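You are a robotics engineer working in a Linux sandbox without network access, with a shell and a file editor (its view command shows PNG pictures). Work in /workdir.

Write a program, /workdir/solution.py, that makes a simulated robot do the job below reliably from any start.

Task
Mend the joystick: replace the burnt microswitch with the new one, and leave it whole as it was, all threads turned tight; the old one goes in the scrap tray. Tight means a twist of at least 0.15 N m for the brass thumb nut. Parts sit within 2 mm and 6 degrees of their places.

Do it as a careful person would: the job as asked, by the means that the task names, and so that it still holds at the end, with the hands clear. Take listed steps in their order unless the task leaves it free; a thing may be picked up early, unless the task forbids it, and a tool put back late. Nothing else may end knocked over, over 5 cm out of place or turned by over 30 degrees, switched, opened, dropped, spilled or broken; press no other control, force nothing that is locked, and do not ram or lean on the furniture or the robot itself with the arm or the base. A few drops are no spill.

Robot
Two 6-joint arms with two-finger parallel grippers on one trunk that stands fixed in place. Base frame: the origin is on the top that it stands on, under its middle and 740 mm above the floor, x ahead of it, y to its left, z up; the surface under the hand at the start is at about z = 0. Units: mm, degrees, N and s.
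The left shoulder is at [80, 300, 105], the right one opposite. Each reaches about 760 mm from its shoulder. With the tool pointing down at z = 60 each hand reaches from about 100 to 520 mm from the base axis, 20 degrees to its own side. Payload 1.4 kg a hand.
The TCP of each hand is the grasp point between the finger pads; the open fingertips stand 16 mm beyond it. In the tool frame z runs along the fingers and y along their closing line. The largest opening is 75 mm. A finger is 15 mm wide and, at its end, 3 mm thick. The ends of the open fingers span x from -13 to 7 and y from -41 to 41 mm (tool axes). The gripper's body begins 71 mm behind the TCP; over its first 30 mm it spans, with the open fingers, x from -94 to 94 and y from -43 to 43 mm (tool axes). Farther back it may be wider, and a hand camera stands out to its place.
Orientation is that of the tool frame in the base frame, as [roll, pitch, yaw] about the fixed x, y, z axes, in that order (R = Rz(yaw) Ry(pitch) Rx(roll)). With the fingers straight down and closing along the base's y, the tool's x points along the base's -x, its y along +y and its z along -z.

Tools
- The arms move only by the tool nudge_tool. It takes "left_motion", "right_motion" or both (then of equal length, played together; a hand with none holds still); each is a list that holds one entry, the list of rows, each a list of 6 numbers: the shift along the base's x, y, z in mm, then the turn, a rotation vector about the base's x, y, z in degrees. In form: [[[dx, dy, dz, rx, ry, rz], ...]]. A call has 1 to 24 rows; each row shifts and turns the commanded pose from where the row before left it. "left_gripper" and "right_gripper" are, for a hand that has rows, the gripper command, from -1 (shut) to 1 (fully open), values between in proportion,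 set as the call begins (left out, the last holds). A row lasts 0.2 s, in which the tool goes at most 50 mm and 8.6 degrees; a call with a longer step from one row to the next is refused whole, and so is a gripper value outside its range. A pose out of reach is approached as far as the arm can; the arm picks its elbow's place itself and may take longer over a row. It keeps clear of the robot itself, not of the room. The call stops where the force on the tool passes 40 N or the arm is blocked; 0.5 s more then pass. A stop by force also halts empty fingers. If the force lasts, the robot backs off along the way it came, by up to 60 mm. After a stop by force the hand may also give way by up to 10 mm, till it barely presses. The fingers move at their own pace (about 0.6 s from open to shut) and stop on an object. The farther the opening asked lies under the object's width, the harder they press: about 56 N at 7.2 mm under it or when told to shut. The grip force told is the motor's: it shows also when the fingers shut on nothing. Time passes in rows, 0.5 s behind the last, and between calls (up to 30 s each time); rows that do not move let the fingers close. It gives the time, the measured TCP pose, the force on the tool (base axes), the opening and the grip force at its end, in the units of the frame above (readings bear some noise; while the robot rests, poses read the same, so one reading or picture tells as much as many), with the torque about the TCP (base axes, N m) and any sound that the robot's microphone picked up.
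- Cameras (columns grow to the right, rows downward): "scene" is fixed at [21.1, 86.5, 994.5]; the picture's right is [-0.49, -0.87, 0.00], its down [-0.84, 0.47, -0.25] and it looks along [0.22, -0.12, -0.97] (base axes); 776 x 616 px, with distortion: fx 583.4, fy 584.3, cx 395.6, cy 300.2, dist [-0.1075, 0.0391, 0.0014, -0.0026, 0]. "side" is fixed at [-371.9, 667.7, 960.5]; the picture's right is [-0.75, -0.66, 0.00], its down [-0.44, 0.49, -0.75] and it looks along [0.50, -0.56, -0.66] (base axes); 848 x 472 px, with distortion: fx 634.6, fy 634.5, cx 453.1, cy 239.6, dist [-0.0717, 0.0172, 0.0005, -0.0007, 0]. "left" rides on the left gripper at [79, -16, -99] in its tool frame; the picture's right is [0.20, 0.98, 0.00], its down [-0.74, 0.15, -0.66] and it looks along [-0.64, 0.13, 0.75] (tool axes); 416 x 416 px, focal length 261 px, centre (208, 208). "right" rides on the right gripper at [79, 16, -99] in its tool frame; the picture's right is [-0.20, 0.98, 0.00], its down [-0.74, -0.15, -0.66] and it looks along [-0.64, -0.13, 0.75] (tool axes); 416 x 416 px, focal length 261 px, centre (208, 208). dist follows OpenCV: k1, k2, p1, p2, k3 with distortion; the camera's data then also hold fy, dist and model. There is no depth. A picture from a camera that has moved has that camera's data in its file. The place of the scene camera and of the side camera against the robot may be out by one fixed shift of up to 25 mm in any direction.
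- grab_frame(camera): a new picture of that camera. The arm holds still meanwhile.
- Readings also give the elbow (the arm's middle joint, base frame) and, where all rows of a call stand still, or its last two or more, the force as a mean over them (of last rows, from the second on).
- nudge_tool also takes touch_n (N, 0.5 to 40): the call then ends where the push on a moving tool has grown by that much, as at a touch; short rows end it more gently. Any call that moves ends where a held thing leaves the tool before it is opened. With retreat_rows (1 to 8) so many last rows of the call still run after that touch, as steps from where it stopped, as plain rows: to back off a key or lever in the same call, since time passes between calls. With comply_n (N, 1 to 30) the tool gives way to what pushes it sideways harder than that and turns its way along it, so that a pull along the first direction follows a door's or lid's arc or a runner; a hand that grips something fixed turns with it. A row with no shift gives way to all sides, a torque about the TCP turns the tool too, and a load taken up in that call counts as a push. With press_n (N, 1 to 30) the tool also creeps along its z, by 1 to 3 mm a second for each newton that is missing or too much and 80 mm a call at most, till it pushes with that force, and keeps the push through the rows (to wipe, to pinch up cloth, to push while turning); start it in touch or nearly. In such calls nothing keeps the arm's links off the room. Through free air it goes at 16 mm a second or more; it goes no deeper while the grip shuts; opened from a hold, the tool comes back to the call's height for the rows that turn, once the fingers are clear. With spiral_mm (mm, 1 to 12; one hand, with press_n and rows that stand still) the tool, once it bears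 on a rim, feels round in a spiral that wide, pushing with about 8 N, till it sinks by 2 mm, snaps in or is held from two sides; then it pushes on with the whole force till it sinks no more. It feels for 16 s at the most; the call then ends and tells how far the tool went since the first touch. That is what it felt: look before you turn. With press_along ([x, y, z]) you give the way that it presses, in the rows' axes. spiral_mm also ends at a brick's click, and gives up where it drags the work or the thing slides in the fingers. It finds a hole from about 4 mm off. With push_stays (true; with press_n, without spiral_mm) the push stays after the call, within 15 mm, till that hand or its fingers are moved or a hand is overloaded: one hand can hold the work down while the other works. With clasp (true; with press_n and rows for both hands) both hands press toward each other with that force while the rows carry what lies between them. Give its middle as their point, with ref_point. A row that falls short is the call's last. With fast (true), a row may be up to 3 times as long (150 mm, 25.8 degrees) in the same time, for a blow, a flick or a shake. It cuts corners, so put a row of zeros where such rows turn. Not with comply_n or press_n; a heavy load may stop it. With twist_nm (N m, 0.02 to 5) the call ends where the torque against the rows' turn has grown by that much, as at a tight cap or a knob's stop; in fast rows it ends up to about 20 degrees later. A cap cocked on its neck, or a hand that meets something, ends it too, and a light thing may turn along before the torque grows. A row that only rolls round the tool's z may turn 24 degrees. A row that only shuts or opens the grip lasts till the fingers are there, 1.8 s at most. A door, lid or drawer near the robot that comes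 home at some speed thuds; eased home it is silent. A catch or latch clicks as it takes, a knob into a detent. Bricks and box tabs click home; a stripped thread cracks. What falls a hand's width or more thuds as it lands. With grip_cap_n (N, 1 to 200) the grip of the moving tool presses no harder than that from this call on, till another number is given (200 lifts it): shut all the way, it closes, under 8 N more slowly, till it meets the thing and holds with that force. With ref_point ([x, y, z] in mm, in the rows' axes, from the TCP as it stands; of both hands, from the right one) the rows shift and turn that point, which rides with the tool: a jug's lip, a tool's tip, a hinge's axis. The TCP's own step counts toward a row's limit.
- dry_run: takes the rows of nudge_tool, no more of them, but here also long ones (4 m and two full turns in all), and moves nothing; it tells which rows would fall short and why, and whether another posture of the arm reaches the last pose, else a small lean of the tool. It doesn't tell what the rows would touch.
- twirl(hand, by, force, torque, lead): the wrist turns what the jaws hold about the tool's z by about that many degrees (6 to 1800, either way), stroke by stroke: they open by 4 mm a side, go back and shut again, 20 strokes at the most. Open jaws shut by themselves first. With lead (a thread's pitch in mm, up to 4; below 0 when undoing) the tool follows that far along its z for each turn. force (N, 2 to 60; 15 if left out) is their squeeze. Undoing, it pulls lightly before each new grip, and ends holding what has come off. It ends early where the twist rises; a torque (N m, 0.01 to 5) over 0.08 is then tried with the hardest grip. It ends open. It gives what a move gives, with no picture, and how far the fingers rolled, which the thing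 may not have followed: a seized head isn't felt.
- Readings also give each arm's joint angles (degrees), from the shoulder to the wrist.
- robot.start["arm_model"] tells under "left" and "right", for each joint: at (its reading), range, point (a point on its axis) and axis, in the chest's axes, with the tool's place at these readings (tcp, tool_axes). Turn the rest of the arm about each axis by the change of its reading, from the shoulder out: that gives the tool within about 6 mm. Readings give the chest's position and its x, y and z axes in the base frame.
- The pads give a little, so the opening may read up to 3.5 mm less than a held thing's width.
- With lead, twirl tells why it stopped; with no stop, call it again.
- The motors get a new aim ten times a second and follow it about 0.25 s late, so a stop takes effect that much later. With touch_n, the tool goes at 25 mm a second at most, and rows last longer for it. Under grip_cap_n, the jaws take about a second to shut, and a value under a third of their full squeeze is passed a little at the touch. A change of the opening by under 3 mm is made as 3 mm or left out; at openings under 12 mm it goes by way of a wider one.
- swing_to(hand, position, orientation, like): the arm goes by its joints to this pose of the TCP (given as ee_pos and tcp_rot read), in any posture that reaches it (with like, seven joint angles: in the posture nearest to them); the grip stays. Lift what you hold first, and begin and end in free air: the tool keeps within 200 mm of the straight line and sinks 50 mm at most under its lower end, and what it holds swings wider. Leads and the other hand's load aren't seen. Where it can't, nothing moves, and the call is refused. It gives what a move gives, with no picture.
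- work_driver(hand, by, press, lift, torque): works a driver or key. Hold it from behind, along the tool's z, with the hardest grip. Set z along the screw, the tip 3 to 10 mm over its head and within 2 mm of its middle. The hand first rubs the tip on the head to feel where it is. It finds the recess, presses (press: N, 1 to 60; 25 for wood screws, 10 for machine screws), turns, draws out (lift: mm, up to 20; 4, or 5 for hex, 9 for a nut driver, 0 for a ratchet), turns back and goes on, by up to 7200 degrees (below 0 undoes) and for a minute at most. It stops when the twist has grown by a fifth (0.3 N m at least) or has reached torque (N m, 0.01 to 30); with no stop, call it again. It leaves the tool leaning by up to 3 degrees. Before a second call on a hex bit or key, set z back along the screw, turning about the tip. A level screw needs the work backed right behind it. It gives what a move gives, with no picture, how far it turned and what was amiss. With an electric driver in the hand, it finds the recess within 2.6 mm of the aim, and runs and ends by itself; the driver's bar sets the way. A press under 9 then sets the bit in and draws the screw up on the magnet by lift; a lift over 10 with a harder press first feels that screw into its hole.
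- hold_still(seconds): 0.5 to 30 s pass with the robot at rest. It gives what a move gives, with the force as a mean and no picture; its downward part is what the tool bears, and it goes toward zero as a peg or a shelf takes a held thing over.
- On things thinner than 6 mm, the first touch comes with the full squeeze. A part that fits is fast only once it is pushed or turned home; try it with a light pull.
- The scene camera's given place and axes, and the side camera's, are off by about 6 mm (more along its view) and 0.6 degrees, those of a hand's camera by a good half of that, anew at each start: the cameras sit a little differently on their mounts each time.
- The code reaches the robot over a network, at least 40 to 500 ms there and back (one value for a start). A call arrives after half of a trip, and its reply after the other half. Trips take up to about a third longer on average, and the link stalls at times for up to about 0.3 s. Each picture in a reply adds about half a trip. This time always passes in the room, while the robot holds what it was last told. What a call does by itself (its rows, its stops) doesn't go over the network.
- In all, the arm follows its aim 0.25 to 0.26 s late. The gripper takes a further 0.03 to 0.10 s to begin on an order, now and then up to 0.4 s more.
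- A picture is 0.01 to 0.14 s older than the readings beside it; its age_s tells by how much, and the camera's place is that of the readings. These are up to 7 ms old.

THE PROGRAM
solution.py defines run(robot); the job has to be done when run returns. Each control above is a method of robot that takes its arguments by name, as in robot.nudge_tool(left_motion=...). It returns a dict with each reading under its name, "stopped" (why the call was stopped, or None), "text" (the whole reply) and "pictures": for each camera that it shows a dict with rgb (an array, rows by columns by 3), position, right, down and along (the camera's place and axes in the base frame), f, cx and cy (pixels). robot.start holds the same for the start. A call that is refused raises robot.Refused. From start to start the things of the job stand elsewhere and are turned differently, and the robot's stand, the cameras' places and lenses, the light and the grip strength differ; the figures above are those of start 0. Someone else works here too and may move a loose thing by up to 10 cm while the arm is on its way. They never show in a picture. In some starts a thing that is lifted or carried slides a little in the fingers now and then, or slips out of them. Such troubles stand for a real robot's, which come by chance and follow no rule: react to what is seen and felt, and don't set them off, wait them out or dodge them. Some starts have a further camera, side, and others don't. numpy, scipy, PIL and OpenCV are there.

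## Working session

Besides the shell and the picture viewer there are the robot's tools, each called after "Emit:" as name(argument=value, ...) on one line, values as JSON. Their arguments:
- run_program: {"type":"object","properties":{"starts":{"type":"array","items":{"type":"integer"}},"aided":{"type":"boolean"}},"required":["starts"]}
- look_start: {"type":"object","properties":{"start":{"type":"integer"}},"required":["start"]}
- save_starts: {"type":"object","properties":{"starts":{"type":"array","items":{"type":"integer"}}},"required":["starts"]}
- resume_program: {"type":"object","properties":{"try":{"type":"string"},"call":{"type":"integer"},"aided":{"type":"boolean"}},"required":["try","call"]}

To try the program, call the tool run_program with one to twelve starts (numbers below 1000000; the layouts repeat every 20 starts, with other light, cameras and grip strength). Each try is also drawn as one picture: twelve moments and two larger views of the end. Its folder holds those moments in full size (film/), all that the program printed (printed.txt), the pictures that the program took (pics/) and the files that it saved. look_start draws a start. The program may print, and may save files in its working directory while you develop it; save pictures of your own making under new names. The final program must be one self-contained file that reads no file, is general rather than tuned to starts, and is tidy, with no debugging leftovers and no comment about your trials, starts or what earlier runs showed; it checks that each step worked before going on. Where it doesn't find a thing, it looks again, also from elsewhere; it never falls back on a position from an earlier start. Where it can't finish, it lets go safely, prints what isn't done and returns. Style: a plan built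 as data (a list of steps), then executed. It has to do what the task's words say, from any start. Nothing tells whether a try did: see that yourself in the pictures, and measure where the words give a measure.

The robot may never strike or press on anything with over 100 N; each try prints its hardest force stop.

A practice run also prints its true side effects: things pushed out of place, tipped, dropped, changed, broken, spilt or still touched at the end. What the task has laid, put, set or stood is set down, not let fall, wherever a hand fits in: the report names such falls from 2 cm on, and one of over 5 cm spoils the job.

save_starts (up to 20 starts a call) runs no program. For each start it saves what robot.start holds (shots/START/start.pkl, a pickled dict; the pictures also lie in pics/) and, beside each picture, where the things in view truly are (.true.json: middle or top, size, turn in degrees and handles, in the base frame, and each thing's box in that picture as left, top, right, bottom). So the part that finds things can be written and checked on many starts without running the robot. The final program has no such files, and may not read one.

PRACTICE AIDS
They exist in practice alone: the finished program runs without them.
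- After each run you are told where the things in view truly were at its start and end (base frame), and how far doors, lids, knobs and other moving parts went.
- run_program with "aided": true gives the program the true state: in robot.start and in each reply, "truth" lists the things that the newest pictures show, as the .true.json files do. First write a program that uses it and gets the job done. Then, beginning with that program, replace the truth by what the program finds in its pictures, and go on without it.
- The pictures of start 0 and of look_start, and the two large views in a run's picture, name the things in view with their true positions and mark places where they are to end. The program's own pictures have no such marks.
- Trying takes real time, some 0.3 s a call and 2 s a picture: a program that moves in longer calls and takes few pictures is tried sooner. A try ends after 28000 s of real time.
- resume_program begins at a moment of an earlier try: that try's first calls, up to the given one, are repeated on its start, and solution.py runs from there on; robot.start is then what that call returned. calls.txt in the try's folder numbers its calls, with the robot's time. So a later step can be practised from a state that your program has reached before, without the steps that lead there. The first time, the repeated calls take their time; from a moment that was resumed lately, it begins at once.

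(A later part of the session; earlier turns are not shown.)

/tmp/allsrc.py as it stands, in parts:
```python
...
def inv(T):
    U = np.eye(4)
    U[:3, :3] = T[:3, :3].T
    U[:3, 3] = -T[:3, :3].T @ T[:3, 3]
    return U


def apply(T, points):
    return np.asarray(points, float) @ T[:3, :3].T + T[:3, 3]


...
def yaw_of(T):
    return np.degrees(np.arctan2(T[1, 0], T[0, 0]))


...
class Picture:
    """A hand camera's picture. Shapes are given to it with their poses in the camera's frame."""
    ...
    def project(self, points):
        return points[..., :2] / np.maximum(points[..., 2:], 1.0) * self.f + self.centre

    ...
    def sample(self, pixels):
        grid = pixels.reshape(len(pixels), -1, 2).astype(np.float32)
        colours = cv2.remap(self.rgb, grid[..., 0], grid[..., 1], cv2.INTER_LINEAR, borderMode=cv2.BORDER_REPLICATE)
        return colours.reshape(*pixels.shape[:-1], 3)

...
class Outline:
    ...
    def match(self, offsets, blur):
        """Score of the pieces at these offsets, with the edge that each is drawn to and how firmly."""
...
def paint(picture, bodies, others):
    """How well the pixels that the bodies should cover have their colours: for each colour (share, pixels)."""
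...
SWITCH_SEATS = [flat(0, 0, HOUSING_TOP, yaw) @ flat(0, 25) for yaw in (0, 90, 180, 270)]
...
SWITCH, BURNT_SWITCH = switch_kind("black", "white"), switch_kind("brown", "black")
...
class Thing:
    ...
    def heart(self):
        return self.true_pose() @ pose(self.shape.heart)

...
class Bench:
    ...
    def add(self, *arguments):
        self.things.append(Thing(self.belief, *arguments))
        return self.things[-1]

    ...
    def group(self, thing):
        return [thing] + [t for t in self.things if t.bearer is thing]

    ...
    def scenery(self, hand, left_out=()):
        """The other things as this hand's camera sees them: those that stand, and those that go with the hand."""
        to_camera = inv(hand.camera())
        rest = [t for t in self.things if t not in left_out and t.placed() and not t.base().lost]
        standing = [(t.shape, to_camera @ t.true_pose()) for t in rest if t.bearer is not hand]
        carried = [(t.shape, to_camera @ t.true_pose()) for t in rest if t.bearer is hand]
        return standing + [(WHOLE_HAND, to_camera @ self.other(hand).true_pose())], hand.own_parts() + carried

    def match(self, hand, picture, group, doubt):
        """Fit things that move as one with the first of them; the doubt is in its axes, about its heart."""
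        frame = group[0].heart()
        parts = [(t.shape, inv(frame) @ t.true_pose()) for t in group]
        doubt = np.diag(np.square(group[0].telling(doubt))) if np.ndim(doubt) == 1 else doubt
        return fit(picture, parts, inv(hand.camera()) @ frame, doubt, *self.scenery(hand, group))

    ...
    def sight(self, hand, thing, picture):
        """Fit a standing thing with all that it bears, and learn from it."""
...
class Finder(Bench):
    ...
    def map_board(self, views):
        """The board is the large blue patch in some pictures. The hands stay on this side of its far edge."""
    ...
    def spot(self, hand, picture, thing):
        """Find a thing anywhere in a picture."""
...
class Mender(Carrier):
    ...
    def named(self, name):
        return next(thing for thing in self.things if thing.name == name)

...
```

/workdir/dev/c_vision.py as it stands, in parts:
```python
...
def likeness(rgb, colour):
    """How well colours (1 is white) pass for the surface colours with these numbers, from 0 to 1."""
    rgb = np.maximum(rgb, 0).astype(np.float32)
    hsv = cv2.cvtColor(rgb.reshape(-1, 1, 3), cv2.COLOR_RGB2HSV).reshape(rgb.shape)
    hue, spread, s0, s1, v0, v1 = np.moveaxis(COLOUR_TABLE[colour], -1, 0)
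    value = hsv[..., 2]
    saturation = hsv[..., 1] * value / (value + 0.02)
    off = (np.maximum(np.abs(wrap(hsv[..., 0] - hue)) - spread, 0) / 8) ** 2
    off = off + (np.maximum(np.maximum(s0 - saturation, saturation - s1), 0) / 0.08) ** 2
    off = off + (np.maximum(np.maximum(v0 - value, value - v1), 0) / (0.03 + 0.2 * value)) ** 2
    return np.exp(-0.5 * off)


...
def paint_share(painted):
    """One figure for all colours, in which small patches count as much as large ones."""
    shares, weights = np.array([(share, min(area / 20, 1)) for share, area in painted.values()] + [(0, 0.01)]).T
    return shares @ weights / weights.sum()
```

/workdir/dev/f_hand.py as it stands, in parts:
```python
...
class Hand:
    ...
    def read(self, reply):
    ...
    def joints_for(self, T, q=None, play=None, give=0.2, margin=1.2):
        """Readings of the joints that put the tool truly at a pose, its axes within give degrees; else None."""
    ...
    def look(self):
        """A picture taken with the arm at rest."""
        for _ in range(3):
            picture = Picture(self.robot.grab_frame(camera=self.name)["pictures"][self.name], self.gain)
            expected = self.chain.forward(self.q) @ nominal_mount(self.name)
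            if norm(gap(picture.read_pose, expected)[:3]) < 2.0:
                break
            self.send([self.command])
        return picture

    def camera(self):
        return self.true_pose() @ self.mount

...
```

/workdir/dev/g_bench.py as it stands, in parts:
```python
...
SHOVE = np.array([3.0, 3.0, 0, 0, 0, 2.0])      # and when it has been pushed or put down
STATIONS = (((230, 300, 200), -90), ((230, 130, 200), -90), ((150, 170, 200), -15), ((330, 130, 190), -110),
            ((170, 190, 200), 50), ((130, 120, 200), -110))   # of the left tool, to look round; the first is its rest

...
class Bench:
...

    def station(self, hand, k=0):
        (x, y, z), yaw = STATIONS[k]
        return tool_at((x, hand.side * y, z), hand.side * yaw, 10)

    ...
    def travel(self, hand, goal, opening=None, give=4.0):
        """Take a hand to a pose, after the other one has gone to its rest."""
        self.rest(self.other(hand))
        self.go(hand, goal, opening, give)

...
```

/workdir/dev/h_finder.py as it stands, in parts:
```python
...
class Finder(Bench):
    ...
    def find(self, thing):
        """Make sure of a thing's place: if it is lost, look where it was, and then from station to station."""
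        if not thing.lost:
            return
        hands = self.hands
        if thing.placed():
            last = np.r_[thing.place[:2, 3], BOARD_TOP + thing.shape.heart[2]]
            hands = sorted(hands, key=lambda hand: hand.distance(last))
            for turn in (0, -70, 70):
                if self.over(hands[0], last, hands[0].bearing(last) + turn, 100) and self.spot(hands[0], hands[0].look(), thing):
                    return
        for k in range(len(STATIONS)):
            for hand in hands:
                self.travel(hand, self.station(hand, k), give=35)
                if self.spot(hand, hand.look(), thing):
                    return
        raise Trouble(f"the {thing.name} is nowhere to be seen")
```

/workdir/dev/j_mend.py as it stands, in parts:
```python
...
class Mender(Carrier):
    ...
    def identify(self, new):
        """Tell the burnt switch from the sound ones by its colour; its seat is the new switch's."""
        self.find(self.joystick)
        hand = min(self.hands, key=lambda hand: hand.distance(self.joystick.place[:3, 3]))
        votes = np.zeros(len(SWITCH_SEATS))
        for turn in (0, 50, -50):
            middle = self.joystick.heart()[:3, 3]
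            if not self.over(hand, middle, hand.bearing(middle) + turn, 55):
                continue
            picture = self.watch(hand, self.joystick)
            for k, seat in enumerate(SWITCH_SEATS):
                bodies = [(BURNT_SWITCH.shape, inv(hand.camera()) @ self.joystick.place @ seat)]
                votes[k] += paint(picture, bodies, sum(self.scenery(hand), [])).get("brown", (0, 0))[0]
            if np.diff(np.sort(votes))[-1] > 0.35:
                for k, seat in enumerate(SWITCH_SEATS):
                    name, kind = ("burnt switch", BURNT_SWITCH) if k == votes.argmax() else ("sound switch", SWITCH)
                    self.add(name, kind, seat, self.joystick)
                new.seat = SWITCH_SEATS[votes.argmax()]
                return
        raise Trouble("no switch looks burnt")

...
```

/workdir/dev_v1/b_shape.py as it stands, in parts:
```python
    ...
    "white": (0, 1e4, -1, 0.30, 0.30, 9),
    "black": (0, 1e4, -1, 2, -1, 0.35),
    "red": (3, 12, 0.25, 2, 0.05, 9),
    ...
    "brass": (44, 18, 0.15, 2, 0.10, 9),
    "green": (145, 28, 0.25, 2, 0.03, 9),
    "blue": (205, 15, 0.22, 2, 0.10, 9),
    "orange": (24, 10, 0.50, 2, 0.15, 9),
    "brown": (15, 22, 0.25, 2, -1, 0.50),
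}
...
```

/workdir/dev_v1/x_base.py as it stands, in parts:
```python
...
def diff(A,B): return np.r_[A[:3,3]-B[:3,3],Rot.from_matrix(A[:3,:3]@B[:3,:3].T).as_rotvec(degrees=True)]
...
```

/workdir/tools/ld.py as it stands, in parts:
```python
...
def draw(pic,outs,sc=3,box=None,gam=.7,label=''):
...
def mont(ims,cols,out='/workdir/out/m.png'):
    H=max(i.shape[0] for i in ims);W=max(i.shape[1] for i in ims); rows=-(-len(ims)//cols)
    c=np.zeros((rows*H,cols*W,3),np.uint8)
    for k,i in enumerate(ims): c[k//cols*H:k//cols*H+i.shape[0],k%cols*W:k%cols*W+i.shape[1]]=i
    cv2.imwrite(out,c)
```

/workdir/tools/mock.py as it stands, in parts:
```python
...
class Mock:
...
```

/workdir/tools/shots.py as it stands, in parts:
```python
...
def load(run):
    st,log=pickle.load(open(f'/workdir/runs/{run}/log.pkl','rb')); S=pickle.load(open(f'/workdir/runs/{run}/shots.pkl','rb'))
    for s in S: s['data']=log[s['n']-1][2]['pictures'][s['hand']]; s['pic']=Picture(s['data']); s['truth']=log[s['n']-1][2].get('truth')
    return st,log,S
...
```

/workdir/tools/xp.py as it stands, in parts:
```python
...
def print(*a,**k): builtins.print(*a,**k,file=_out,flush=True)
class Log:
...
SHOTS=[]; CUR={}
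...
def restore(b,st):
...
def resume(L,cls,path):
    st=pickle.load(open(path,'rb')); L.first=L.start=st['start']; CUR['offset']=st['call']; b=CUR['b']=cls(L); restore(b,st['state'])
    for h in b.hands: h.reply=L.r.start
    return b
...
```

```bash
cd /workdir && sed -i 's/expected)\[:3\]) < 2.0/expected)[:3]) < 2.5/' dev/f_hand.py && cat > /tmp/t.py <<'E'
import sys,os; os.chdir('/tmp/mock'); sys.path.insert(0,'/workdir/tools')
exec(open('/workdir/tools/xp.py').read()); print=builtins.print
from mock import Mock
st0,log=pickle.load(open('/workdir/runs/008_start2/log.pkl','rb')); S=pickle.load(open('/workdir/runs/008_start2/shots.pkl','rb'))
st=pickle.load(open('/workdir/runs/008_start2/state_end.pkl','rb'))
for s in [S[0]]+[s for s in S if s['tag']=='open']:
    L=Log(Mock(2)); b=Mender(L); pic=Picture(log[s['n']-1][2]['pictures']['left'])
    h=b.hands[0]; d=dict(st['hands'][h.name]); b.belief.doubt[np.ix_(h.span,h.span)]=d.pop('error_doubt'); h.__dict__.update(d); h.q=h.joints_for(s['tool'],h.q,margin=0); h.width=s['width']
    if s['tag']=='open':
        for n in ('link board','gate plate','dust guard','left nut','right nut'): t=b.named(n); t.bearer=None; t.place=None; t.lost=True
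    print('---',s['n'],{k:v[:2,3].round() for k,v in s['things'].items()})
    for t in b.things[3:]:
        if t.lost:
            t0=time.time(); ok=b.spot(h,pic,t); print(t.name,ok,t.place[:3,3].round(1) if ok else '',round(yaw_of(t.place)) if ok else '','%.1fs'%(time.time()-t0))
    if s['tag']=='open' and not b.joystick.lost:
        print([paint(pic,[(BURNT_SWITCH.shape,inv(h.camera())@b.joystick.place@seat)],sum(b.scenery(h),[])).get('brown') for seat in SWITCH_SEATS])
    b.map_board([(pic,h.camera(),sum(b.scenery(h),[]))]); print('board',b.board.kind.size,b.board.place[:3,3],yaw_of(b.board.place))
E
python3 /tmp/t.py 2>&1 | cut -c1-260
```

```text
--- 3 {"robot's stand": array([0., 0.]), 'joy': array([248.,  90.]), 'board': array([320.,  90.]), 'link': array([248.,  90.]), 'gate': array([248.,  90.]), 'guard': array([248.,  90.]), 'nut1': array([248., 135.]), 'nut-1': array([248.,  45.]), 'wall': array(
    rate #0 joystick 0.81 [246.  92.  10.] 0 0.82 236 [ 1.97 -1.73  0.28 -0.2  -0.03 -0.04]
    rate #0 joystick 0.81 [247.  81.   0.] 0 0.82 236 [ 0.78  9.04 10.2  -0.18 -0.02 -0.04]
joystick True [248.   90.4  10. ] 0 1.1s
    rate #0 scrap tray 0.75 [ 238. -124.   10.] -84 0.79 17 [ 0.77  1.87 -1.   -0.01  0.02 -5.95]
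    rate #0 scrap tray 0.83 [ 238. -140.    0.] -84 0.85 18 [ 1.    0.91  0.06  0.04  0.23 -5.56]
scrap tray True [ 239.5 -141.    -0. ] -90 0.4s
    rate #0 new switch 0.51 [  58. -176.   10.] 0 0.59 5 [ 0.09 -3.38  5.35 -0.    0.01  0.73]
    rate #0 new switch 0.49 [  58. -176.   10.] 180 0.63 8 [0.21 3.23 5.28 0.   0.01 0.33]
    rate #0 new switch 0.49 [  51. -193.    0.] 0 0.57 5 [-0.47 -3.02  5.21  0.01  0.01  0.5 ]
    rate #0 new switch 0.52 [  51. -193.    0.] 180 0.66 9 [ 0.91  2.76  4.95 -0.01  0.03  0.27]
    rate #0 new switch 0.62 [ 532. -122.   10.] -48 0.69 6 [ 1.59  1.37  3.04 -0.01 -0.04  2.17]
    rate #0 new switch 0.54 [ 532. -122.   10.] 132 0.69 4 [-1.31  2.17  2.68  0.02 -0.01  0.31]
    rate #0 new switch 0.59 [ 544. -137.    0.] -48 0.67 5 [ 1.43  1.81  2.77  0.02 -0.06  1.39]
new switch True [ 538.1 -127.1   10. ] -43 0.8s
board (163.34988403320312, 404.6175231933594, 10.0) [366.62  -2.15   0.  ] -0.33118438720703125
--- 177 {"robot's stand": array([0., 0.]), 'joy': array([248.,  90.]), 'board': array([320.,  90.]), 'link': array([383.,  13.]), 'gate': array([381., 270.]), 'guard': array([381., 150.]), 'nut1': array([245., 225.]), 'nut-1': array([289., 240.]), 'wall': arra
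joystick False   0.7s
    rate #0 scrap tray 0.32 [ 240. -102.   10.] 84 0.50 12 [-3.43  0.25  0.13  0.28 -0.53  3.78]
    rate #0 scrap tray 0.35 [ 241. -118.    0.] 84 0.51 11 [-1.64  1.23  1.89 -0.05 -0.22  3.77]
    rate #0 scrap tray 0.26 [378. 152.  10.] 84 0.45 24 [ -0.11 -14.13   3.11   0.75   0.21   5.79]
    rate #0 scrap tray 0.25 [385. 148.   0.] 84 0.45 24 [ 2.12 -8.08 10.97  0.52  0.53  5.8 ]
scrap tray True [ 239. -122.    0.] 88 0.4s
    rate #0 new switch 0.35 [526. -62.  10.] -48 0.44 9 [ 0.31 -2.28  0.03  0.07  0.04  0.66]
    rate #0 new switch 0.35 [539. -75.   0.] -48 0.43 9 [ 0.3  -2.31  0.05  0.04  0.06 -0.35]
    rate #0 new switch 0.37 [534. -72.  10.] -60 0.46 7 [ 0.92 -1.17  1.27 -0.08  0.02 -0.13]
    rate #0 new switch 0.37 [548. -86.   0.] -60 0.46 7 [ 0.66 -1.47  0.86 -0.07 -0.    0.14]
    rate #0 new switch 0.24 [526. -50.  10.] 48 0.43 8 [ 0.75  1.34 -2.84  0.23  0.04  0.08]
    rate #0 new switch 0.25 [539. -63.   0.] 48 0.44 8 [ 0.38  1.29 -2.85  0.23  0.02  0.23]
    rate #0 new switch 0.37 [539. -63.   0.] -132 0.42 12 [-0.43  1.59  2.48 -0.11 -0.14  0.68]
new switch True [544.3 -66.7  -0. ] -130 0.8s
    rate #0 link board 0.57 [136. 156.  10.] -84 0.58 44 [ 5.58  1.93 -0.12 -0.31  0.14 -6.46]
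    rate #0 link board 0.65 [132. 153.   0.] -84 0.66 47 [ 5.04 -7.92  3.85 -0.08 -0.82 -3.9 ]
    rate #0 link board 0.50 [164.  82.  10.] 0 0.56 43 [  0.68 -10.69   7.69   0.16   0.27   0.02]
    rate #0 link board 0.65 [161.  75.   0.] 0 0.69 54 [ -0.13 -16.25  -7.2   -0.04  -1.3   -0.12]
link board True [160.8  60.8  -0.3] 0 0.5s
gate plate False   0.4s
    rate #0 dust guard 0.86 [382. 148.  10.] 0 0.87 105 [ 0.63 -0.88 -0.41 -0.63  1.56 -0.28]
    rate #0 dust guard 0.86 [389. 144.   0.] 0 0.87 105 [-5.44  2.53  8.54 -1.08  1.35 -0.54]
    rate #0 dust guard 0.43 [380. 188.  10.] 0 0.53 50 [  3.34 -11.09  -1.45   0.64   0.8    0.38]
    rate #0 dust guard 0.42 [387. 186.   0.] 0 0.51 48 [ -0.88 -10.22   4.86  -0.11   0.1   -0.04]
    rate #0 dust guard 0.39 [380. 108.  10.] 0 0.49 65 [ 6.77  5.64 -6.98 -0.09 -0.81 -0.25]
    rate #0 dust guard 0.33 [387. 102.   0.] 0 0.43 58 [-0.2   7.14  3.63 -1.43 -0.82 -0.81]
dust guard True [383.4 147.3  10. ] 0 0.6s
    rate #0 left nut 0.89 [238. 182.  10.] 0 0.90 12 [ 0.85 -3.72 -5.05  0.18  0.04  0.  ]
    rate #0 left nut 0.91 [238. 180.   0.] 0 0.92 12 [ 0.67 -2.78 -0.23  0.    0.    0.  ]
    rate #0 left nut 0.26 [ 90. 110.  10.] 0 0.55 7 [ 0.47  2.45 -0.68 -0.07  0.08 -0.  ]
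    rate #0 left nut 0.32 [ 84. 104.   0.] 0 0.60 7 [-0.33  1.12 -1.37  0.21  0.09  0.  ]
left nut True [239.1 177.   -0. ] 0 0.1s
    rate #0 right nut 0.26 [ 90. 110.  10.] 0 0.55 7 [ 0.46  2.45 -0.66 -0.07  0.08 -0.  ]
    rate #0 right nut 0.32 [ 84. 104.   0.] 0 0.60 7 [-0.36  1.13 -1.37  0.21  0.09  0.  ]
right nut True [ 84.2 106.3  -0. ] 0 0.1s
board (191.30712890625, 398.2911682128906, 10.0) [361.69  18.47   0.  ] 4.790130615234375
--- 179 {"robot's stand": array([0., 0.]), 'joy': array([248.,  90.]), 'board': array([320.,  90.]), 'link': array([383.,  13.]), 'gate': array([381., 270.]), 'guard': array([381., 150.]), 'nut1': array([245., 225.]), 'nut-1': array([289., 240.]), 'wall': arra
joystick False   0.7s
scrap tray False   0.5s
    rate #0 new switch 0.39 [528. -60.  10.] -36 0.50 4 [-0.07  0.93 -0.21  0.02 -0.    0.11]
    rate #0 new switch 0.48 [294. -86.  10.] -72 0.62 7 [-0.39 -2.85 -0.36  0.02  0.03  1.95]
    rate #0 new switch 0.34 [294. -86.  10.] 108 0.56 7 [ 0.39 -1.11 -0.43  0.08 -0.02 -1.12]
    rate #0 new switch 0.49 [299. -99.   0.] -72 0.63 7 [-0.08 -2.58 -0.09  0.04  0.04  1.54]
    rate #0 new switch 0.35 [299. -99.   0.] 108 0.58 7 [-0.17 -1.36  0.01  0.06 -0.08 -0.87]
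new switch True [296.3 -99.4   0. ] -69 0.8s
    rate #0 link board 0.84 [384.  12.  10.] 0 0.89 54 [ 1.31 -0.89 -1.45  0.22  0.33  0.28]
    rate #0 link board 0.84 [393.   4.   0.] 0 0.89 54 [-2.8   2.92  3.02 -0.97 -0.61 -0.57]
    rate #0 link board 0.72 [158.  82.  10.] 0 0.76 50 [  3.78   3.02 -14.9   -0.16  -0.63   0.02]
    rate #0 link board 0.72 [157.  77.   0.] 0 0.75 50 [ 5.14  7.04 -6.48 -0.5  -0.21 -0.11]
    rate #0 link board 0.68 [134.  50.  10.] -84 0.70 49 [-1.96  2.85  0.15  0.19 -0.01 -5.98]
    rate #0 link board 0.68 [132.  44.   0.] -84 0.70 49 [-3.99  5.53  3.99  0.19 -1.35 -5.95]
link board True [385.3  11.1  10. ] 0 0.5s
    rate #0 gate plate 0.19 [276. -10.  10.] -84 0.47 30 [ 0.14 -0.54 -4.88 -0.79 -0.42 -4.27]
    rate #0 gate plate 0.18 [280. -19.   0.] -84 0.45 28 [-2.88 -0.56 -1.31 -0.41 -0.55 -4.28]
gate plate False   0.4s
    rate #0 dust guard 0.86 [382. 148.  10.] 0 0.87 92 [ 1.51 -0.83  0.56 -0.2   1.36 -0.07]
    rate #0 dust guard 0.85 [391. 146.   0.] 0 0.87 93 [-6.46  0.97  9.68 -0.35  1.15 -0.17]
    rate #0 dust guard 0.36 [382. 108.  10.] 0 0.45 44 [ 2.92  4.26 -0.71 -0.35  0.92  0.12]
    rate #0 dust guard 0.36 [391. 104.   0.] 0 0.45 38 [-0.22  0.42  2.75 -0.1  -0.36  0.19]
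    rate #0 dust guard 0.33 [382. 188.  10.] 0 0.48 47 [  3.13 -10.89  -1.26   0.31   0.94   0.3 ]
    rate #0 dust guard 0.33 [391. 188.   0.] 0 0.47 46 [ -1.94 -11.41   4.43  -0.18  -0.05   0.09]
dust guard True [384.8 147.2  10. ] 0 0.6s
    rate #0 left nut 0.67 [234. -18.  10.] 0 0.73 4 [ 0.04 -0.44  0.62 -0.05 -0.1  -0.  ]
    rate #0 left nut 0.68 [236. -28.   0.] 0 0.73 4 [-0.78  0.31 -0.56  0.04 -0.02 -0.  ]
    rate #0 left nut 0.53 [310. -16.  10.] 0 0.58 4 [ 1.39  0.12  1.23 -0.07 -0.03  0.  ]
    rate #0 left nut 0.50 [316. -26.   0.] 0 0.55 4 [ 1.5  -0.    1.58 -0.1  -0.06  0.  ]
left nut True [235.2 -26.8  -0. ] 0 0.1s
    rate #0 right nut 0.53 [310. -16.  10.] 0 0.58 4 [ 1.39  0.11  1.24 -0.07 -0.03  0.  ]
    rate #0 right nut 0.50 [316. -26.   0.] 0 0.54 4 [ 1.5  -0.02  1.59 -0.09 -0.06  0.  ]
right nut True [312.2 -17.1  10. ] 0 0.1s
board (165.46493530273438, 447.7676086425781, 10.0) [365.93  23.03   0.  ] 9.544526100158691
--- 181 {"robot's stand": array([0., 0.]), 'joy': array([248.,  90.]), 'board': array([320.,  90.]), 'link': array([383.,  13.]), 'gate': array([381., 270.]), 'guard': array([381., 150.]), 'nut1': array([245., 225.]), 'nut-1': array([289., 240.]), 'wall': arra
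joystick False   0.8s
scrap tray False   0.4s
    rate #0 new switch 0.51 [ 528. -102.   10.] 84 0.56 9 [-1.35 -3.18  5.89  0.21 -0.01 -0.25]
    rate #0 new switch 0.38 [ 528. -102.   10.] -96 0.46 12 [ 0.34  1.25  2.02 -0.15  0.03 -1.68]
    rate #0 new switch 0.43 [ 543. -110.    0.] 84 0.47 6 [ 2.07 -3.95  4.73  0.1  -0.   -0.18]
    rate #0 new switch 0.39 [ 543. -110.    0.] -96 0.46 11 [-0.06  1.18  1.77 -0.12  0.01 -1.17]
    rate #0 new switch 0.58 [ 524. -148.   10.] 84 0.65 10 [-1.44 -3.65  6.07  0.35 -0.    1.62]
    rate #0 new switch 0.39 [ 524. -148.   10.] -96 0.48 10 [ 0.78  1.67  3.33  0.05  0.   -0.28]
    rate #0 new switch 0.55 [ 539. -158.    0.] 84 0.63 11 [ 0.1  -4.2   5.92  0.31  0.02  0.48]
    rate #0 new switch 0.46 [ 539. -158.    0.] -96 0.57 12 [ 0.87  3.72  6.04 -0.25 -0.03  1.09]
    rate #0 new switch 0.48 [ 526. -114.   10.] 84 0.53 13 [-3.01 -3.1   6.54  0.36  0.01 -0.21]
    rate #0 new switch 0.40 [ 526. -114.   10.] -96 0.52 16 [ 1.19  3.96  5.81 -0.34  0.01  0.43]
    rate #0 new switch 0.49 [ 541. -122.    0.] 84 0.54 13 [-2.01 -3.37  6.3   0.34 -0.04  1.28]
    rate #0 new switch 0.44 [ 541. -122.    0.] -96 0.54 16 [ 1.76  3.28  6.11 -0.27 -0.    1.39]
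new switch True [ 537.3 -156.1   10. ] 88 0.8s
    rate #0 link board 0.83 [384.  14.  10.] 0 0.90 70 [ 0.85 -0.42 -0.87 -0.19  0.28 -0.12]
    rate #0 link board 0.83 [392.  11.   0.] 0 0.89 70 [-6.52  1.87  7.88 -0.6  -0.   -0.44]
    rate #0 link board 0.31 [410. -16.  10.] -84 0.44 22 [-4.87 -0.05 -0.7  -0.07 -0.18 -5.64]
    rate #0 link board 0.31 [420. -20.   0.] -84 0.42 22 [-3.41 -1.67 -2.33 -0.07 -0.13 -5.2 ]
link board True [384.9  13.5  10. ] 0 0.5s
    rate #0 gate plate 0.73 [382. 268.  10.] -84 0.79 52 [ 3.47 -3.29  4.59 -0.28  1.15 -4.7 ]
    rate #0 gate plate 0.72 [390. 277.   0.] -84 0.76 49 [-0.63  0.56  1.74  0.83  0.44 -6.01]
gate plate True [379.9 264.4  10.1] -89 0.5s
    rate #0 dust guard 0.86 [380. 146.  10.] 0 0.86 81 [ 3.41  1.45 -1.6  -0.14  1.44  0.61]
    rate #0 dust guard 0.86 [388. 149.   0.] 0 0.87 80 [-3.65 -1.49  6.93  0.22  1.09  0.84]
    rate #0 dust guard 0.34 [382. 106.  10.] 0 0.47 43 [ 2.37 11.46 -2.21 -0.5   1.24  0.42]
    rate #0 dust guard 0.34 [390. 108.   0.] 0 0.47 45 [-2.92 10.96  3.99 -0.06  0.39  0.68]
    rate #0 dust guard 0.38 [380. 186.  10.] 0 0.51 45 [ 6.62 -6.22 -6.01  0.12  0.35  0.8 ]
    rate #0 dust guard 0.38 [388. 191.   0.] 0 0.51 44 [ 1.77 -9.97 -0.21  0.32 -0.5   0.79]
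dust guard True [388.4 148.8   0.4] 1 0.6s
    rate #0 left nut 0.70 [290. 232.  10.] 0 0.79 10 [ 0.15  1.37  0.57 -0.05 -0.15  0.  ]
    rate #0 left nut 0.87 [294. 239.   0.] 0 0.90 11 [ 0.73  2.41  0.56 -0.27  0.17 -0.  ]
left nut True [295.3 242.4  -0. ] 0 0.1s
right nut False   0.1s
board (227.93809509277344, 432.10504150390625, 10.0) [331.79  80.21   0.  ] 0.9240452647209169
--- 183 {"robot's stand": array([0., 0.]), 'joy': array([248.,  90.]), 'board': array([320.,  90.]), 'link': array([383.,  13.]), 'gate': array([381., 270.]), 'guard': array([381., 150.]), 'nut1': array([245., 225.]), 'nut-1': array([289., 240.]), 'wall': arra
joystick False   0.7s
scrap tray False   0.4s
new switch False   1.0s
    rate #0 link board 0.79 [382.  12.  10.] 0 0.88 58 [ 2.68 -1.7  -1.28 -0.14  0.01 -0.05]
    rate #0 link board 0.78 [386.   3.   0.] 0 0.88 57 [-0.11  3.69  4.78 -1.27 -0.22 -0.37]
    rate #0 link board 0.60 [130.  46.  10.] -72 0.66 34 [ -7.79  -6.28  -1.47   0.33   0.07 -17.43]
    rate #0 link board 0.59 [123.  39.   0.] -72 0.65 32 [ -8.37  -3.13   0.7    0.03  -1.06 -18.06]
    rate #0 link board 0.73 [  6. 112.  10.] 12 0.75 43 [ -0.17  -2.69  -0.74  -0.96  -1.49 -10.62]
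    rate #0 link board 0.74 [ -7. 108.   0.] 12 0.76 46 [  1.07  -1.05  -0.18  -0.64  -0.16 -11.21]
link board True [384.6  10.8  10. ] 0 0.5s
gate plate False   0.5s
dust guard False   0.3s
    rate #0 left nut 0.88 [240. 182.  10.] 0 0.90 8 [-0.88 -2.25 -1.18  0.01 -0.09  0.  ]
    rate #0 left nut 0.91 [238. 181.   0.] 0 0.92 9 [-0.73 -2.78  0.13  0.03 -0.01  0.  ]
    rate #0 left nut 0.21 [ 98. 108.  10.] 0 0.53 5 [ 1.42 -0.91 -1.24  0.04 -0.01 -0.  ]
    rate #0 left nut 0.23 [ 89. 104.   0.] 0 0.54 5 [ 1.59 -0.71 -0.72  0.03 -0.    0.  ]
left nut True [236.9 178.2  -0. ] 0 0.1s
    rate #0 right nut 0.21 [ 98. 108.  10.] 0 0.52 5 [ 1.4  -0.9  -1.23  0.04 -0.01 -0.  ]
    rate #0 right nut 0.22 [ 89. 104.   0.] 0 0.53 5 [ 1.57 -0.73 -0.7   0.03 -0.01  0.  ]
right nut False   0.1s
board (119.79986572265625, 358.183349609375, 10.0) [338.63 -33.58   0.  ] 2.4895529747009277
```

Emit:
resume_program(try="008_start2", call=183, aided=true)

```text
start 2: the program ran to its end; ended at 364 s after 18 calls; force stops 0; side effects: lv burnt is still touched; picture: runs/009_start2/film.png
truly, at the start (base frame, mm): microswitch middle [83.0, 101.0, 5.0], turned -78.0 degrees; link board middle [248.0, 90.0, 101.0], turned -90.0 degrees; gate plate middle [248.0, 90.0, 109.0], turned -90.0 degrees; dust guard middle [248.0, 90.0, 118.0], turned -90.0 degrees; brass thumb nut middle [248.0, 135.0, 128.0], turned -90.0 degrees; brass thumb nut middle [248.0, 45.0, 128.0], turned -90.0 degrees; burnt microswitch middle [222.0, 90.0, 93.0], turned 90.0 degrees; scrap tray top [240.0, -125.0, 14.0], turned -90.0 degrees; joystick kit board middle [320.0, 90.0, 5.0], turned -90.0 degrees; scrap tray middle [240.0, -125.0, 21.0], turned -90.0 degrees;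 arcade joystick middle [248.0, 90.0, 70.0], turned -90.0 degrees; duster middle [299.0, 535.0, 23.0], its own corners [[287.0, 623.0, 25.0], [280.0, 537.0, 5.0], [260.0, 479.0, 10.0], [378.0, 536.0, 6.0]], 19% lying open; rag tub middle [290.0, 535.0, 20.0], turned -90.0 degrees; hinges case middle [657.0, -415.0, 32.0], turned -95.0 degrees; fuses case middle [667.0, 442.0, 32.0], turned -92.0 degrees; joystick leaflet middle [580.0, 27.0, 133.0], turned -92.0 degrees
truly, at the end (base frame, mm): microswitch middle [83.0, 101.0, 5.0], turned -78.0 degrees; microswitch middle [249.0, 64.0, 93.0], turned -180.0 degrees; microswitch middle [274.0, 90.0, 93.0], turned -90.0 degrees; microswitch middle [248.0, 115.0, 93.0], turned 0.0 degrees; link board middle [384.0, 12.0, 13.0], turned -90.0 degrees; gate plate middle [382.0, 267.0, 15.0], turned 0.0 degrees; dust guard middle [382.0, 147.0, 14.0], turned -90.0 degrees; brass thumb nut middle [239.0, 179.0, 17.0], turned -100.0 degrees; brass thumb nut middle [293.0, 238.0, 17.0], turned -19.0 degrees; burnt microswitch middle [243.0, -122.0, 95.0], turned 30.0 degrees; scrap tray top [240.0, -125.0, 14.0], turned -90.0 degrees; scrap tray middle [240.0, -125.0, 21.0], turned -90.0 degrees; arcade joystick middle [248.0, 90.0, 70.0], turned -90.0 degrees; joystick kit board middle [320.0, 90.0, 5.0], turned -90.0 degrees; joystick leaflet middle [580.0, 27.0, 133.0], turned -92.0 degrees
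```

```bash
cd /workdir; cut -c1-220 runs/009_start2/dev.txt
```

```text
[[  0.21   0.98   0.    83.  ]
 [ -0.98   0.21   0.   101.  ]
 [  0.     0.     1.     0.  ]
 [  0.     0.     0.     1.  ]]
== identify new switch #0
    go #1 right [ 230. -300.  200.] 90 miss [ -1.19  -0.15  -0.48  -1.41 -10.76  -2.74] t 336.4
    go #2 left [254.  83. 180.] -48 miss [ 0.34 -1.41  0.03 -0.3  -0.06 -0.43] t 340.1
    fit #3 sight joystick 0.77 120 [ 0.23  0.43 -0.29 -0.32 -0.47  0.08]
    go #4 left [257.  90. 180.] 2 miss [-1.83 -0.57 -1.64 -0.21 -0.05 -0.41] t 343.0
    fit #5 sight joystick 0.73 106 [-0.13 -0.07 -0.41  0.24 -0.18  0.03]
    go #6 left [245.  71. 155.] -98 miss [ 1.61 -0.52  1.17  0.15 -0.2   0.32] t 347.5
    fit #7 sight joystick 0.75 93 [-0.38 -1.3   0.22  0.32  0.09 -0.27]
KEPT id call 190
== scrap burnt switch #7
== pick burnt switch #7 left (array([-0. ,  3.5, 18.1]), 90)
    go #8 left [219.  90. 128.] 0 miss [-0.93 -2.25 -0.84  0.17 -0.05 -0.2 ] t 352.3
    fit #9 sight joystick 0.76 264 [-0.42  0.04  0.69  0.17 -0.45  0.15]
    trim #10 miss [ 0.14 -0.13 -0.04 -0.06 -0.19 -0.1 ] F [ 0.5 -0.7  1.6] w 37.8 0.1 t 353.8
    pick #11 miss [-0.12  0.09  1.23 -0.28 -0.04  0.18] F [-0.2  0.5  0.5] w 37.8 0.0 t 355.4
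    fit #12 sight joystick 0.68 213 [ 0.12  0.41  0.17  0.   -0.17  0.01]
    trim #13 miss [-0.3  -0.11 -0.47  0.13  0.23  0.  ] F [-0.6 -0.1 -0.4] w 37.8 0.0 t 356.6
    jaws #14 24.5 27.7 20.9 [0.3 0.2 0. ]
    pick #15 miss [-0.96  1.29 -0.35  0.4   0.23  0.03] F [-0.5 -0.2 -0.8] w 27.7 20.8 t 359.4
    fit #16 watch_held burnt switch 0.69 35 [ 0.09 -0.26  0.08  0.04  0.    0.  ]
    fit #16 watch_held burnt switch 0.70 35 [ 0.09 -0.36 -0.01  0.55  0.01  0.07]
   #17 nudge_tool {} None ['left hand out of reach, approached as far as the arm can: row 15 (row 15: the arm would meet the other arm; short by 6.0 mm and 0.0 degrees)'] 363.6
   #18 nudge_tool {} None ['left hand out of reach, approached as far as the arm can: row 1 (row 1: the arm would meet the other arm; short by 9.0 mm and 1.0 degrees)'] 364.4
Traceback (most recent call last):
  File "solution.py", line 4, in run
    try: job(L)
         ~~~^^^
  File "solution.py", line 20, in job
    b.scrap(b.named('burnt switch')); print(last_truth(L,'switch')); keep(b,'scrapped')
    ~~~~~~~^^^^^^^^^^^^^^^^^^^^^^^^^
  File "<string>", line 45, in g
  File "/tmp/allsrc.py", line 1421, in scrap
    self.travel(hand, raised(self.tray.place @ goal @ inv(part.place), 40))
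    ~~~~~~~~~~~^^^^^^^^^^^^^^^^^^^^^^^^^^^^^^^^^^^^^^^^^^^^^^^^^^^^^^^^^^^^
  File "/tmp/allsrc.py", line 1041, in travel
    self.go(hand, goal, opening, give)
    ~~~~~~~^^^^^^^^^^^^^^^^^^^^^^^^^^^
  File "<string>", line 45, in g
  File "/tmp/allsrc.py", line 1051, in go
    raise Trouble(f"the {hand.name} arm was stopped on its way")
<run_path>.Trouble: the left arm was stopped on its way
```

```bash
cd /workdir && cat > tools/shots.py <<'E'
import sys,os; os.makedirs('/tmp/mock',exist_ok=True); _cwd=os.getcwd(); os.chdir('/tmp/mock'); sys.path.insert(0,'/workdir/tools')
exec(open('/workdir/tools/xp.py').read()); _quiet=print
say=builtins.print
class Dummy:
    def __init__(s,st): s.start=st; s.log=[]
def load(run):
    st,log=pickle.load(open(f'/workdir/runs/{run}/log.pkl','rb')); S=pickle.load(open(f'/workdir/runs/{run}/shots.pkl','rb'))
    for s in S:
        s['data']=log[s['n']-1][2]['pictures'][s['hand']]; s['pic']=Picture(s['data'],s.get('gain',1)); s['start']=st
        s['truth']=log[s['n']-1][2].get('truth')
    return st,log,S
def bench(s):
    b=Mender(Dummy(s['start'])); restore(b,s['state']); return b,b.hands[s['hand']=='right'],s['pic']
def overlay(s,names,sc=3,size=None,fitted=True):
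    b,h,pic=bench(s); outs=[]; c=None
    for n in names:
        t=b.named(n); g=b.group(t)
        f=b.match(h,pic,g,(1.5,1.5,1.5,1,1,1.5) if fitted else np.full(6,1e-3)); outs.append(f.outline)
        if c is None: c=pic.project(apply(inv(h.camera()),t.heart()[:3,3]))
    return draw(pic,outs,sc,size and (c[0]-size[0]/2,c[1]-size[1]/2,*size),label=f"{s['tag'][-22:]} {s['n']}")
if __name__=='__main__':
    st,log,S=load(sys.argv[1]); sc=float(sys.argv[3]); box=eval(sys.argv[4])
    sel=[s for s in S if any(a==str(s['n']) or (not a.isdigit() and a in s['tag']) for a in sys.argv[5:])]
    mont([draw(s['pic'],[],sc,box,label=f"{s['tag'][-22:]} {s['n']}") for s in sel],int(sys.argv[2]))
E
cat > /tmp/t.py <<'E'
exec(open('/workdir/tools/shots.py').read().split("if __name__")[0])
st,log,S=load('009_start2')
for s in S[:3]:
    b,h,pic=bench(s); b.sight(h,b.joystick,pic)
    say([paint(pic,[(BURNT_SWITCH.shape,inv(h.camera())@b.joystick.place@seat)],sum(b.scenery(h),[])).get('brown') for seat in SWITCH_SEATS])
    p=pic.project(apply(inv(h.camera())@b.joystick.place@SWITCH_SEATS[1],[(10,0,10),(-10,0,10),(0,6,10),(0,-6,10)]))
    say(cv2.cvtColor(pic.sample(p)[None],cv2.COLOR_RGB2HSV)[0].tolist().__repr__()[:0],cv2.cvtColor(pic.sample(p)[None],cv2.COLOR_RGB2HSV)[0].round(2).tolist())
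mont([draw(s['pic'],[],1.5) for s in S[:3]]+[overlay(S[3],['joystick'],1.5),overlay(S[4],['joystick'],1.5),overlay(S[5],['burnt switch'],4,(156,156))],3)
import glob
tall=set()
for n in range(20):
    for f in glob.glob(f'/workdir/shots/{n}/pics/*.true.json'):
        for t in json.load(open(f))['things']:
            if 'centre' in t and abs(t['centre'][1])>340 and t['centre'][0]<480: tall.add((t['name'],int(t['centre'][2]),*t.get('size',())))
say(tall)
E
python3 /tmp/t.py 2>&1 | cut -c1-400
```

```text
[(np.float64(0.8886576630211598), np.float64(1158.36)), (np.float64(0.9979933463813407), np.float64(1246.07)), (np.float64(0.7168897875987821), np.float64(872.1999999999999)), (np.float64(0.6542679938515218), np.float64(830.06))]
 [[18.59000015258789, 0.75, 0.23000000417232513], [19.290000915527344, 0.8500000238418579, 0.28999999165534973], [18.709999084472656, 0.8100000023841858, 0.2800000011920929], [19.920000076293945, 0.8399999737739563, 0.28999999165534973]]
[(np.float64(0.839776243324764), np.float64(934.4299999999998)), (np.float64(0.9985551140905576), np.float64(1302.9099999999999)), (np.float64(0.7584592324858721), np.float64(952.5599999999998)), (np.float64(0.6057761782759187), np.float64(712.4599999999999))]
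 [[17.670000076293945, 0.7799999713897705, 0.20999999344348907], [20.110000610351562, 0.8399999737739563, 0.3400000035762787], [19.850000381469727, 0.8199999928474426, 0.30000001192092896], [20.489999771118164, 0.8399999737739563, 0.30000001192092896]]
[(np.float64(0.7512496316285614), np.float64(1732.1499999999999)), (np.float64(0.9760197771382598), np.float64(1247.0499999999997)), (np.float64(0.7393061305631382), np.float64(875.6299999999999)), (np.float64(0.7930802841237508), np.float64(1266.1599999999999))]
 [[22.309999465942383, 0.6399999856948853, 0.3799999952316284], [22.68000030517578, 0.800000011920929, 0.4300000071525574], [22.90999984741211, 0.7699999809265137, 0.4300000071525574], [23.329999923706055, 0.7400000095367432, 0.47999998927116394]]
{('duster', 23), ('rag tub', 20, 184.0, 184.0, 40.0)}
```

View /workdir/out/m.png

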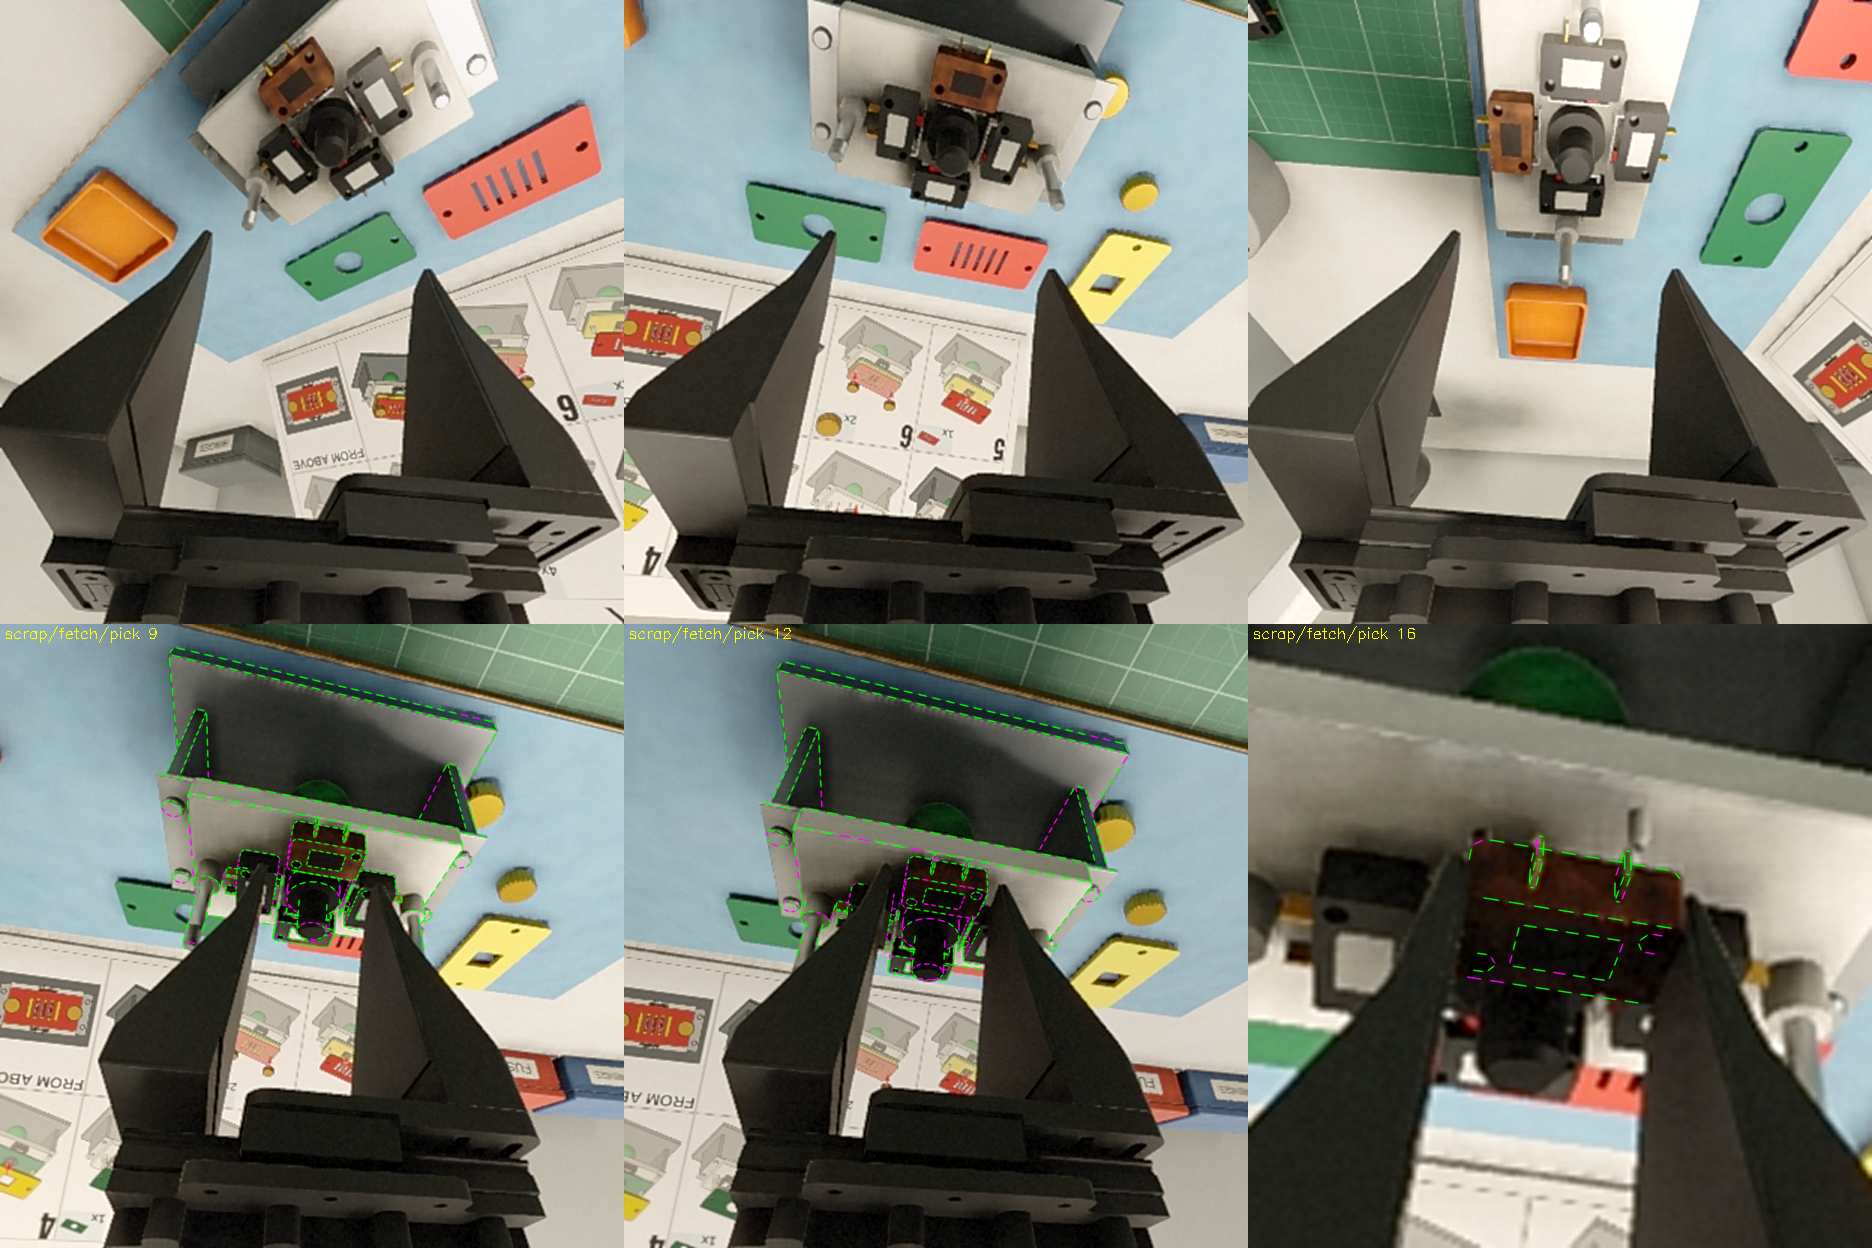

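```bash
cd /workdir && python3 - <<'E'
s=open('dev/b_shape.py').read()
s=s.replace('"black": (0, 1e4, -1, 2, -1, 0.35)','"black": (0, 1e4, -1, 0.30, -1, 0.35)').replace('"brown": (15, 22, 0.25, 2, -1, 0.50)','"brown": (17, 14, 0.40, 2, -1, 0.50)')
s=s.replace('"green": (145, 28, 0.25, 2, 0.03, 9)','"green": (145, 28, 0.22, 2, 0.03, 9)').replace('"blue": (205, 15, 0.22,','"blue": (205, 15, 0.20,')
open('dev/b_shape.py','w').write(s)
s=open('dev/c_vision.py').read()
s=s.replace("value / (value + 0.02)","value / (value + 0.05)")
open('dev/c_vision.py','w').write(s)
s=open('dev/g_bench.py').read()
s=s.replace('''STATIONS = (((230, 300, 200), -90), ((230, 130, 200), -90), ((150, 170, 200), -15), ((330, 130, 190), -110),
            ((170, 190, 200), 50), ((130, 120, 200), -110))   # of the left tool, to look round; the first is its rest''','''REST = ((210, 430, 190), -40)                   # place and heading of the left tool; the right one's are mirrored
STATIONS = (((230, 290, 200), -90), ((230, 110, 200), -90), ((170, 170, 200), -15), ((330, 130, 190), -110),
            ((200, 230, 200), 50), ((130, 120, 200), -110))   # likewise, to look round from''')
s=s.replace('''    def station(self, hand, k=0):
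        (x, y, z), yaw = STATIONS[k]''','''    def station(self, hand, station=REST):
        (x, y, z), yaw = station''')
open('dev/g_bench.py','w').write(s)
s=open('dev/h_finder.py').read()
s=s.replace('''        for k in range(len(STATIONS)):
            for hand in hands:
                self.travel(hand, self.station(hand, k), give=35)''','''        for station in STATIONS:
            for hand in hands:
                self.travel(hand, self.station(hand, station), give=35)''')
open('dev/h_finder.py','w').write(s)
s=open('dev/j_mend.py').read()
s=s.replace('''                bodies = [(BURNT_SWITCH.shape, inv(hand.camera()) @ self.joystick.place @ seat)]
                votes[k] += paint(picture, bodies, sum(self.scenery(hand), [])).get("brown", (0, 0))[0]
''','''                T, others = inv(hand.camera()) @ self.joystick.place @ seat, sum(self.scenery(hand), [])
                burnt, sound = (paint_share(paint(picture, [(kind.shape, T)], others)) for kind in (BURNT_SWITCH, SWITCH))
                votes[k] += burnt - sound
''').replace("if np.diff(np.sort(votes))[-1] > 0.35:","if votes.max() > 0.15 and np.sort(votes)[-2] < 0:")
open('dev/j_mend.py','w').write(s)
E
cat > /tmp/t.py <<'E'
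exec(open('/workdir/tools/shots.py').read().split("if __name__")[0])
st,log,S=load('009_start2')
for s in S[:5]:
    b,h,pic=bench(s); f=b.match(h,pic,b.group(b.joystick),(1,1,1,1,1,1)); b.sight(h,b.joystick,pic); b.things=b.things[:11]
    say(round(f.share,2),[round(np.subtract(*[paint_share(paint(pic,[(k.shape,inv(h.camera())@b.joystick.place@seat)],sum(b.scenery(h),[]))) for k in(BURNT_SWITCH,SWITCH)]).item(),2) for seat in SWITCH_SEATS])
E
python3 /tmp/t.py 2>&1 | cut -c1-400; python3 tools/plan.py 2
```

```text
0.77 [-0.45, 0.41, -0.38, -0.47]
0.73 [-0.4, 0.45, -0.38, -0.54]
0.75 [-0.43, 0.32, -0.51, -0.42]
0.76 [-0.35, 0.51, -0.2, -0.45]
0.67 [-0.35, 0.37, -0.29, -0.53]
2 [248.0, 90.0] ok cpu 12 t 497.2 l.l.l.l.l.lllllll
```

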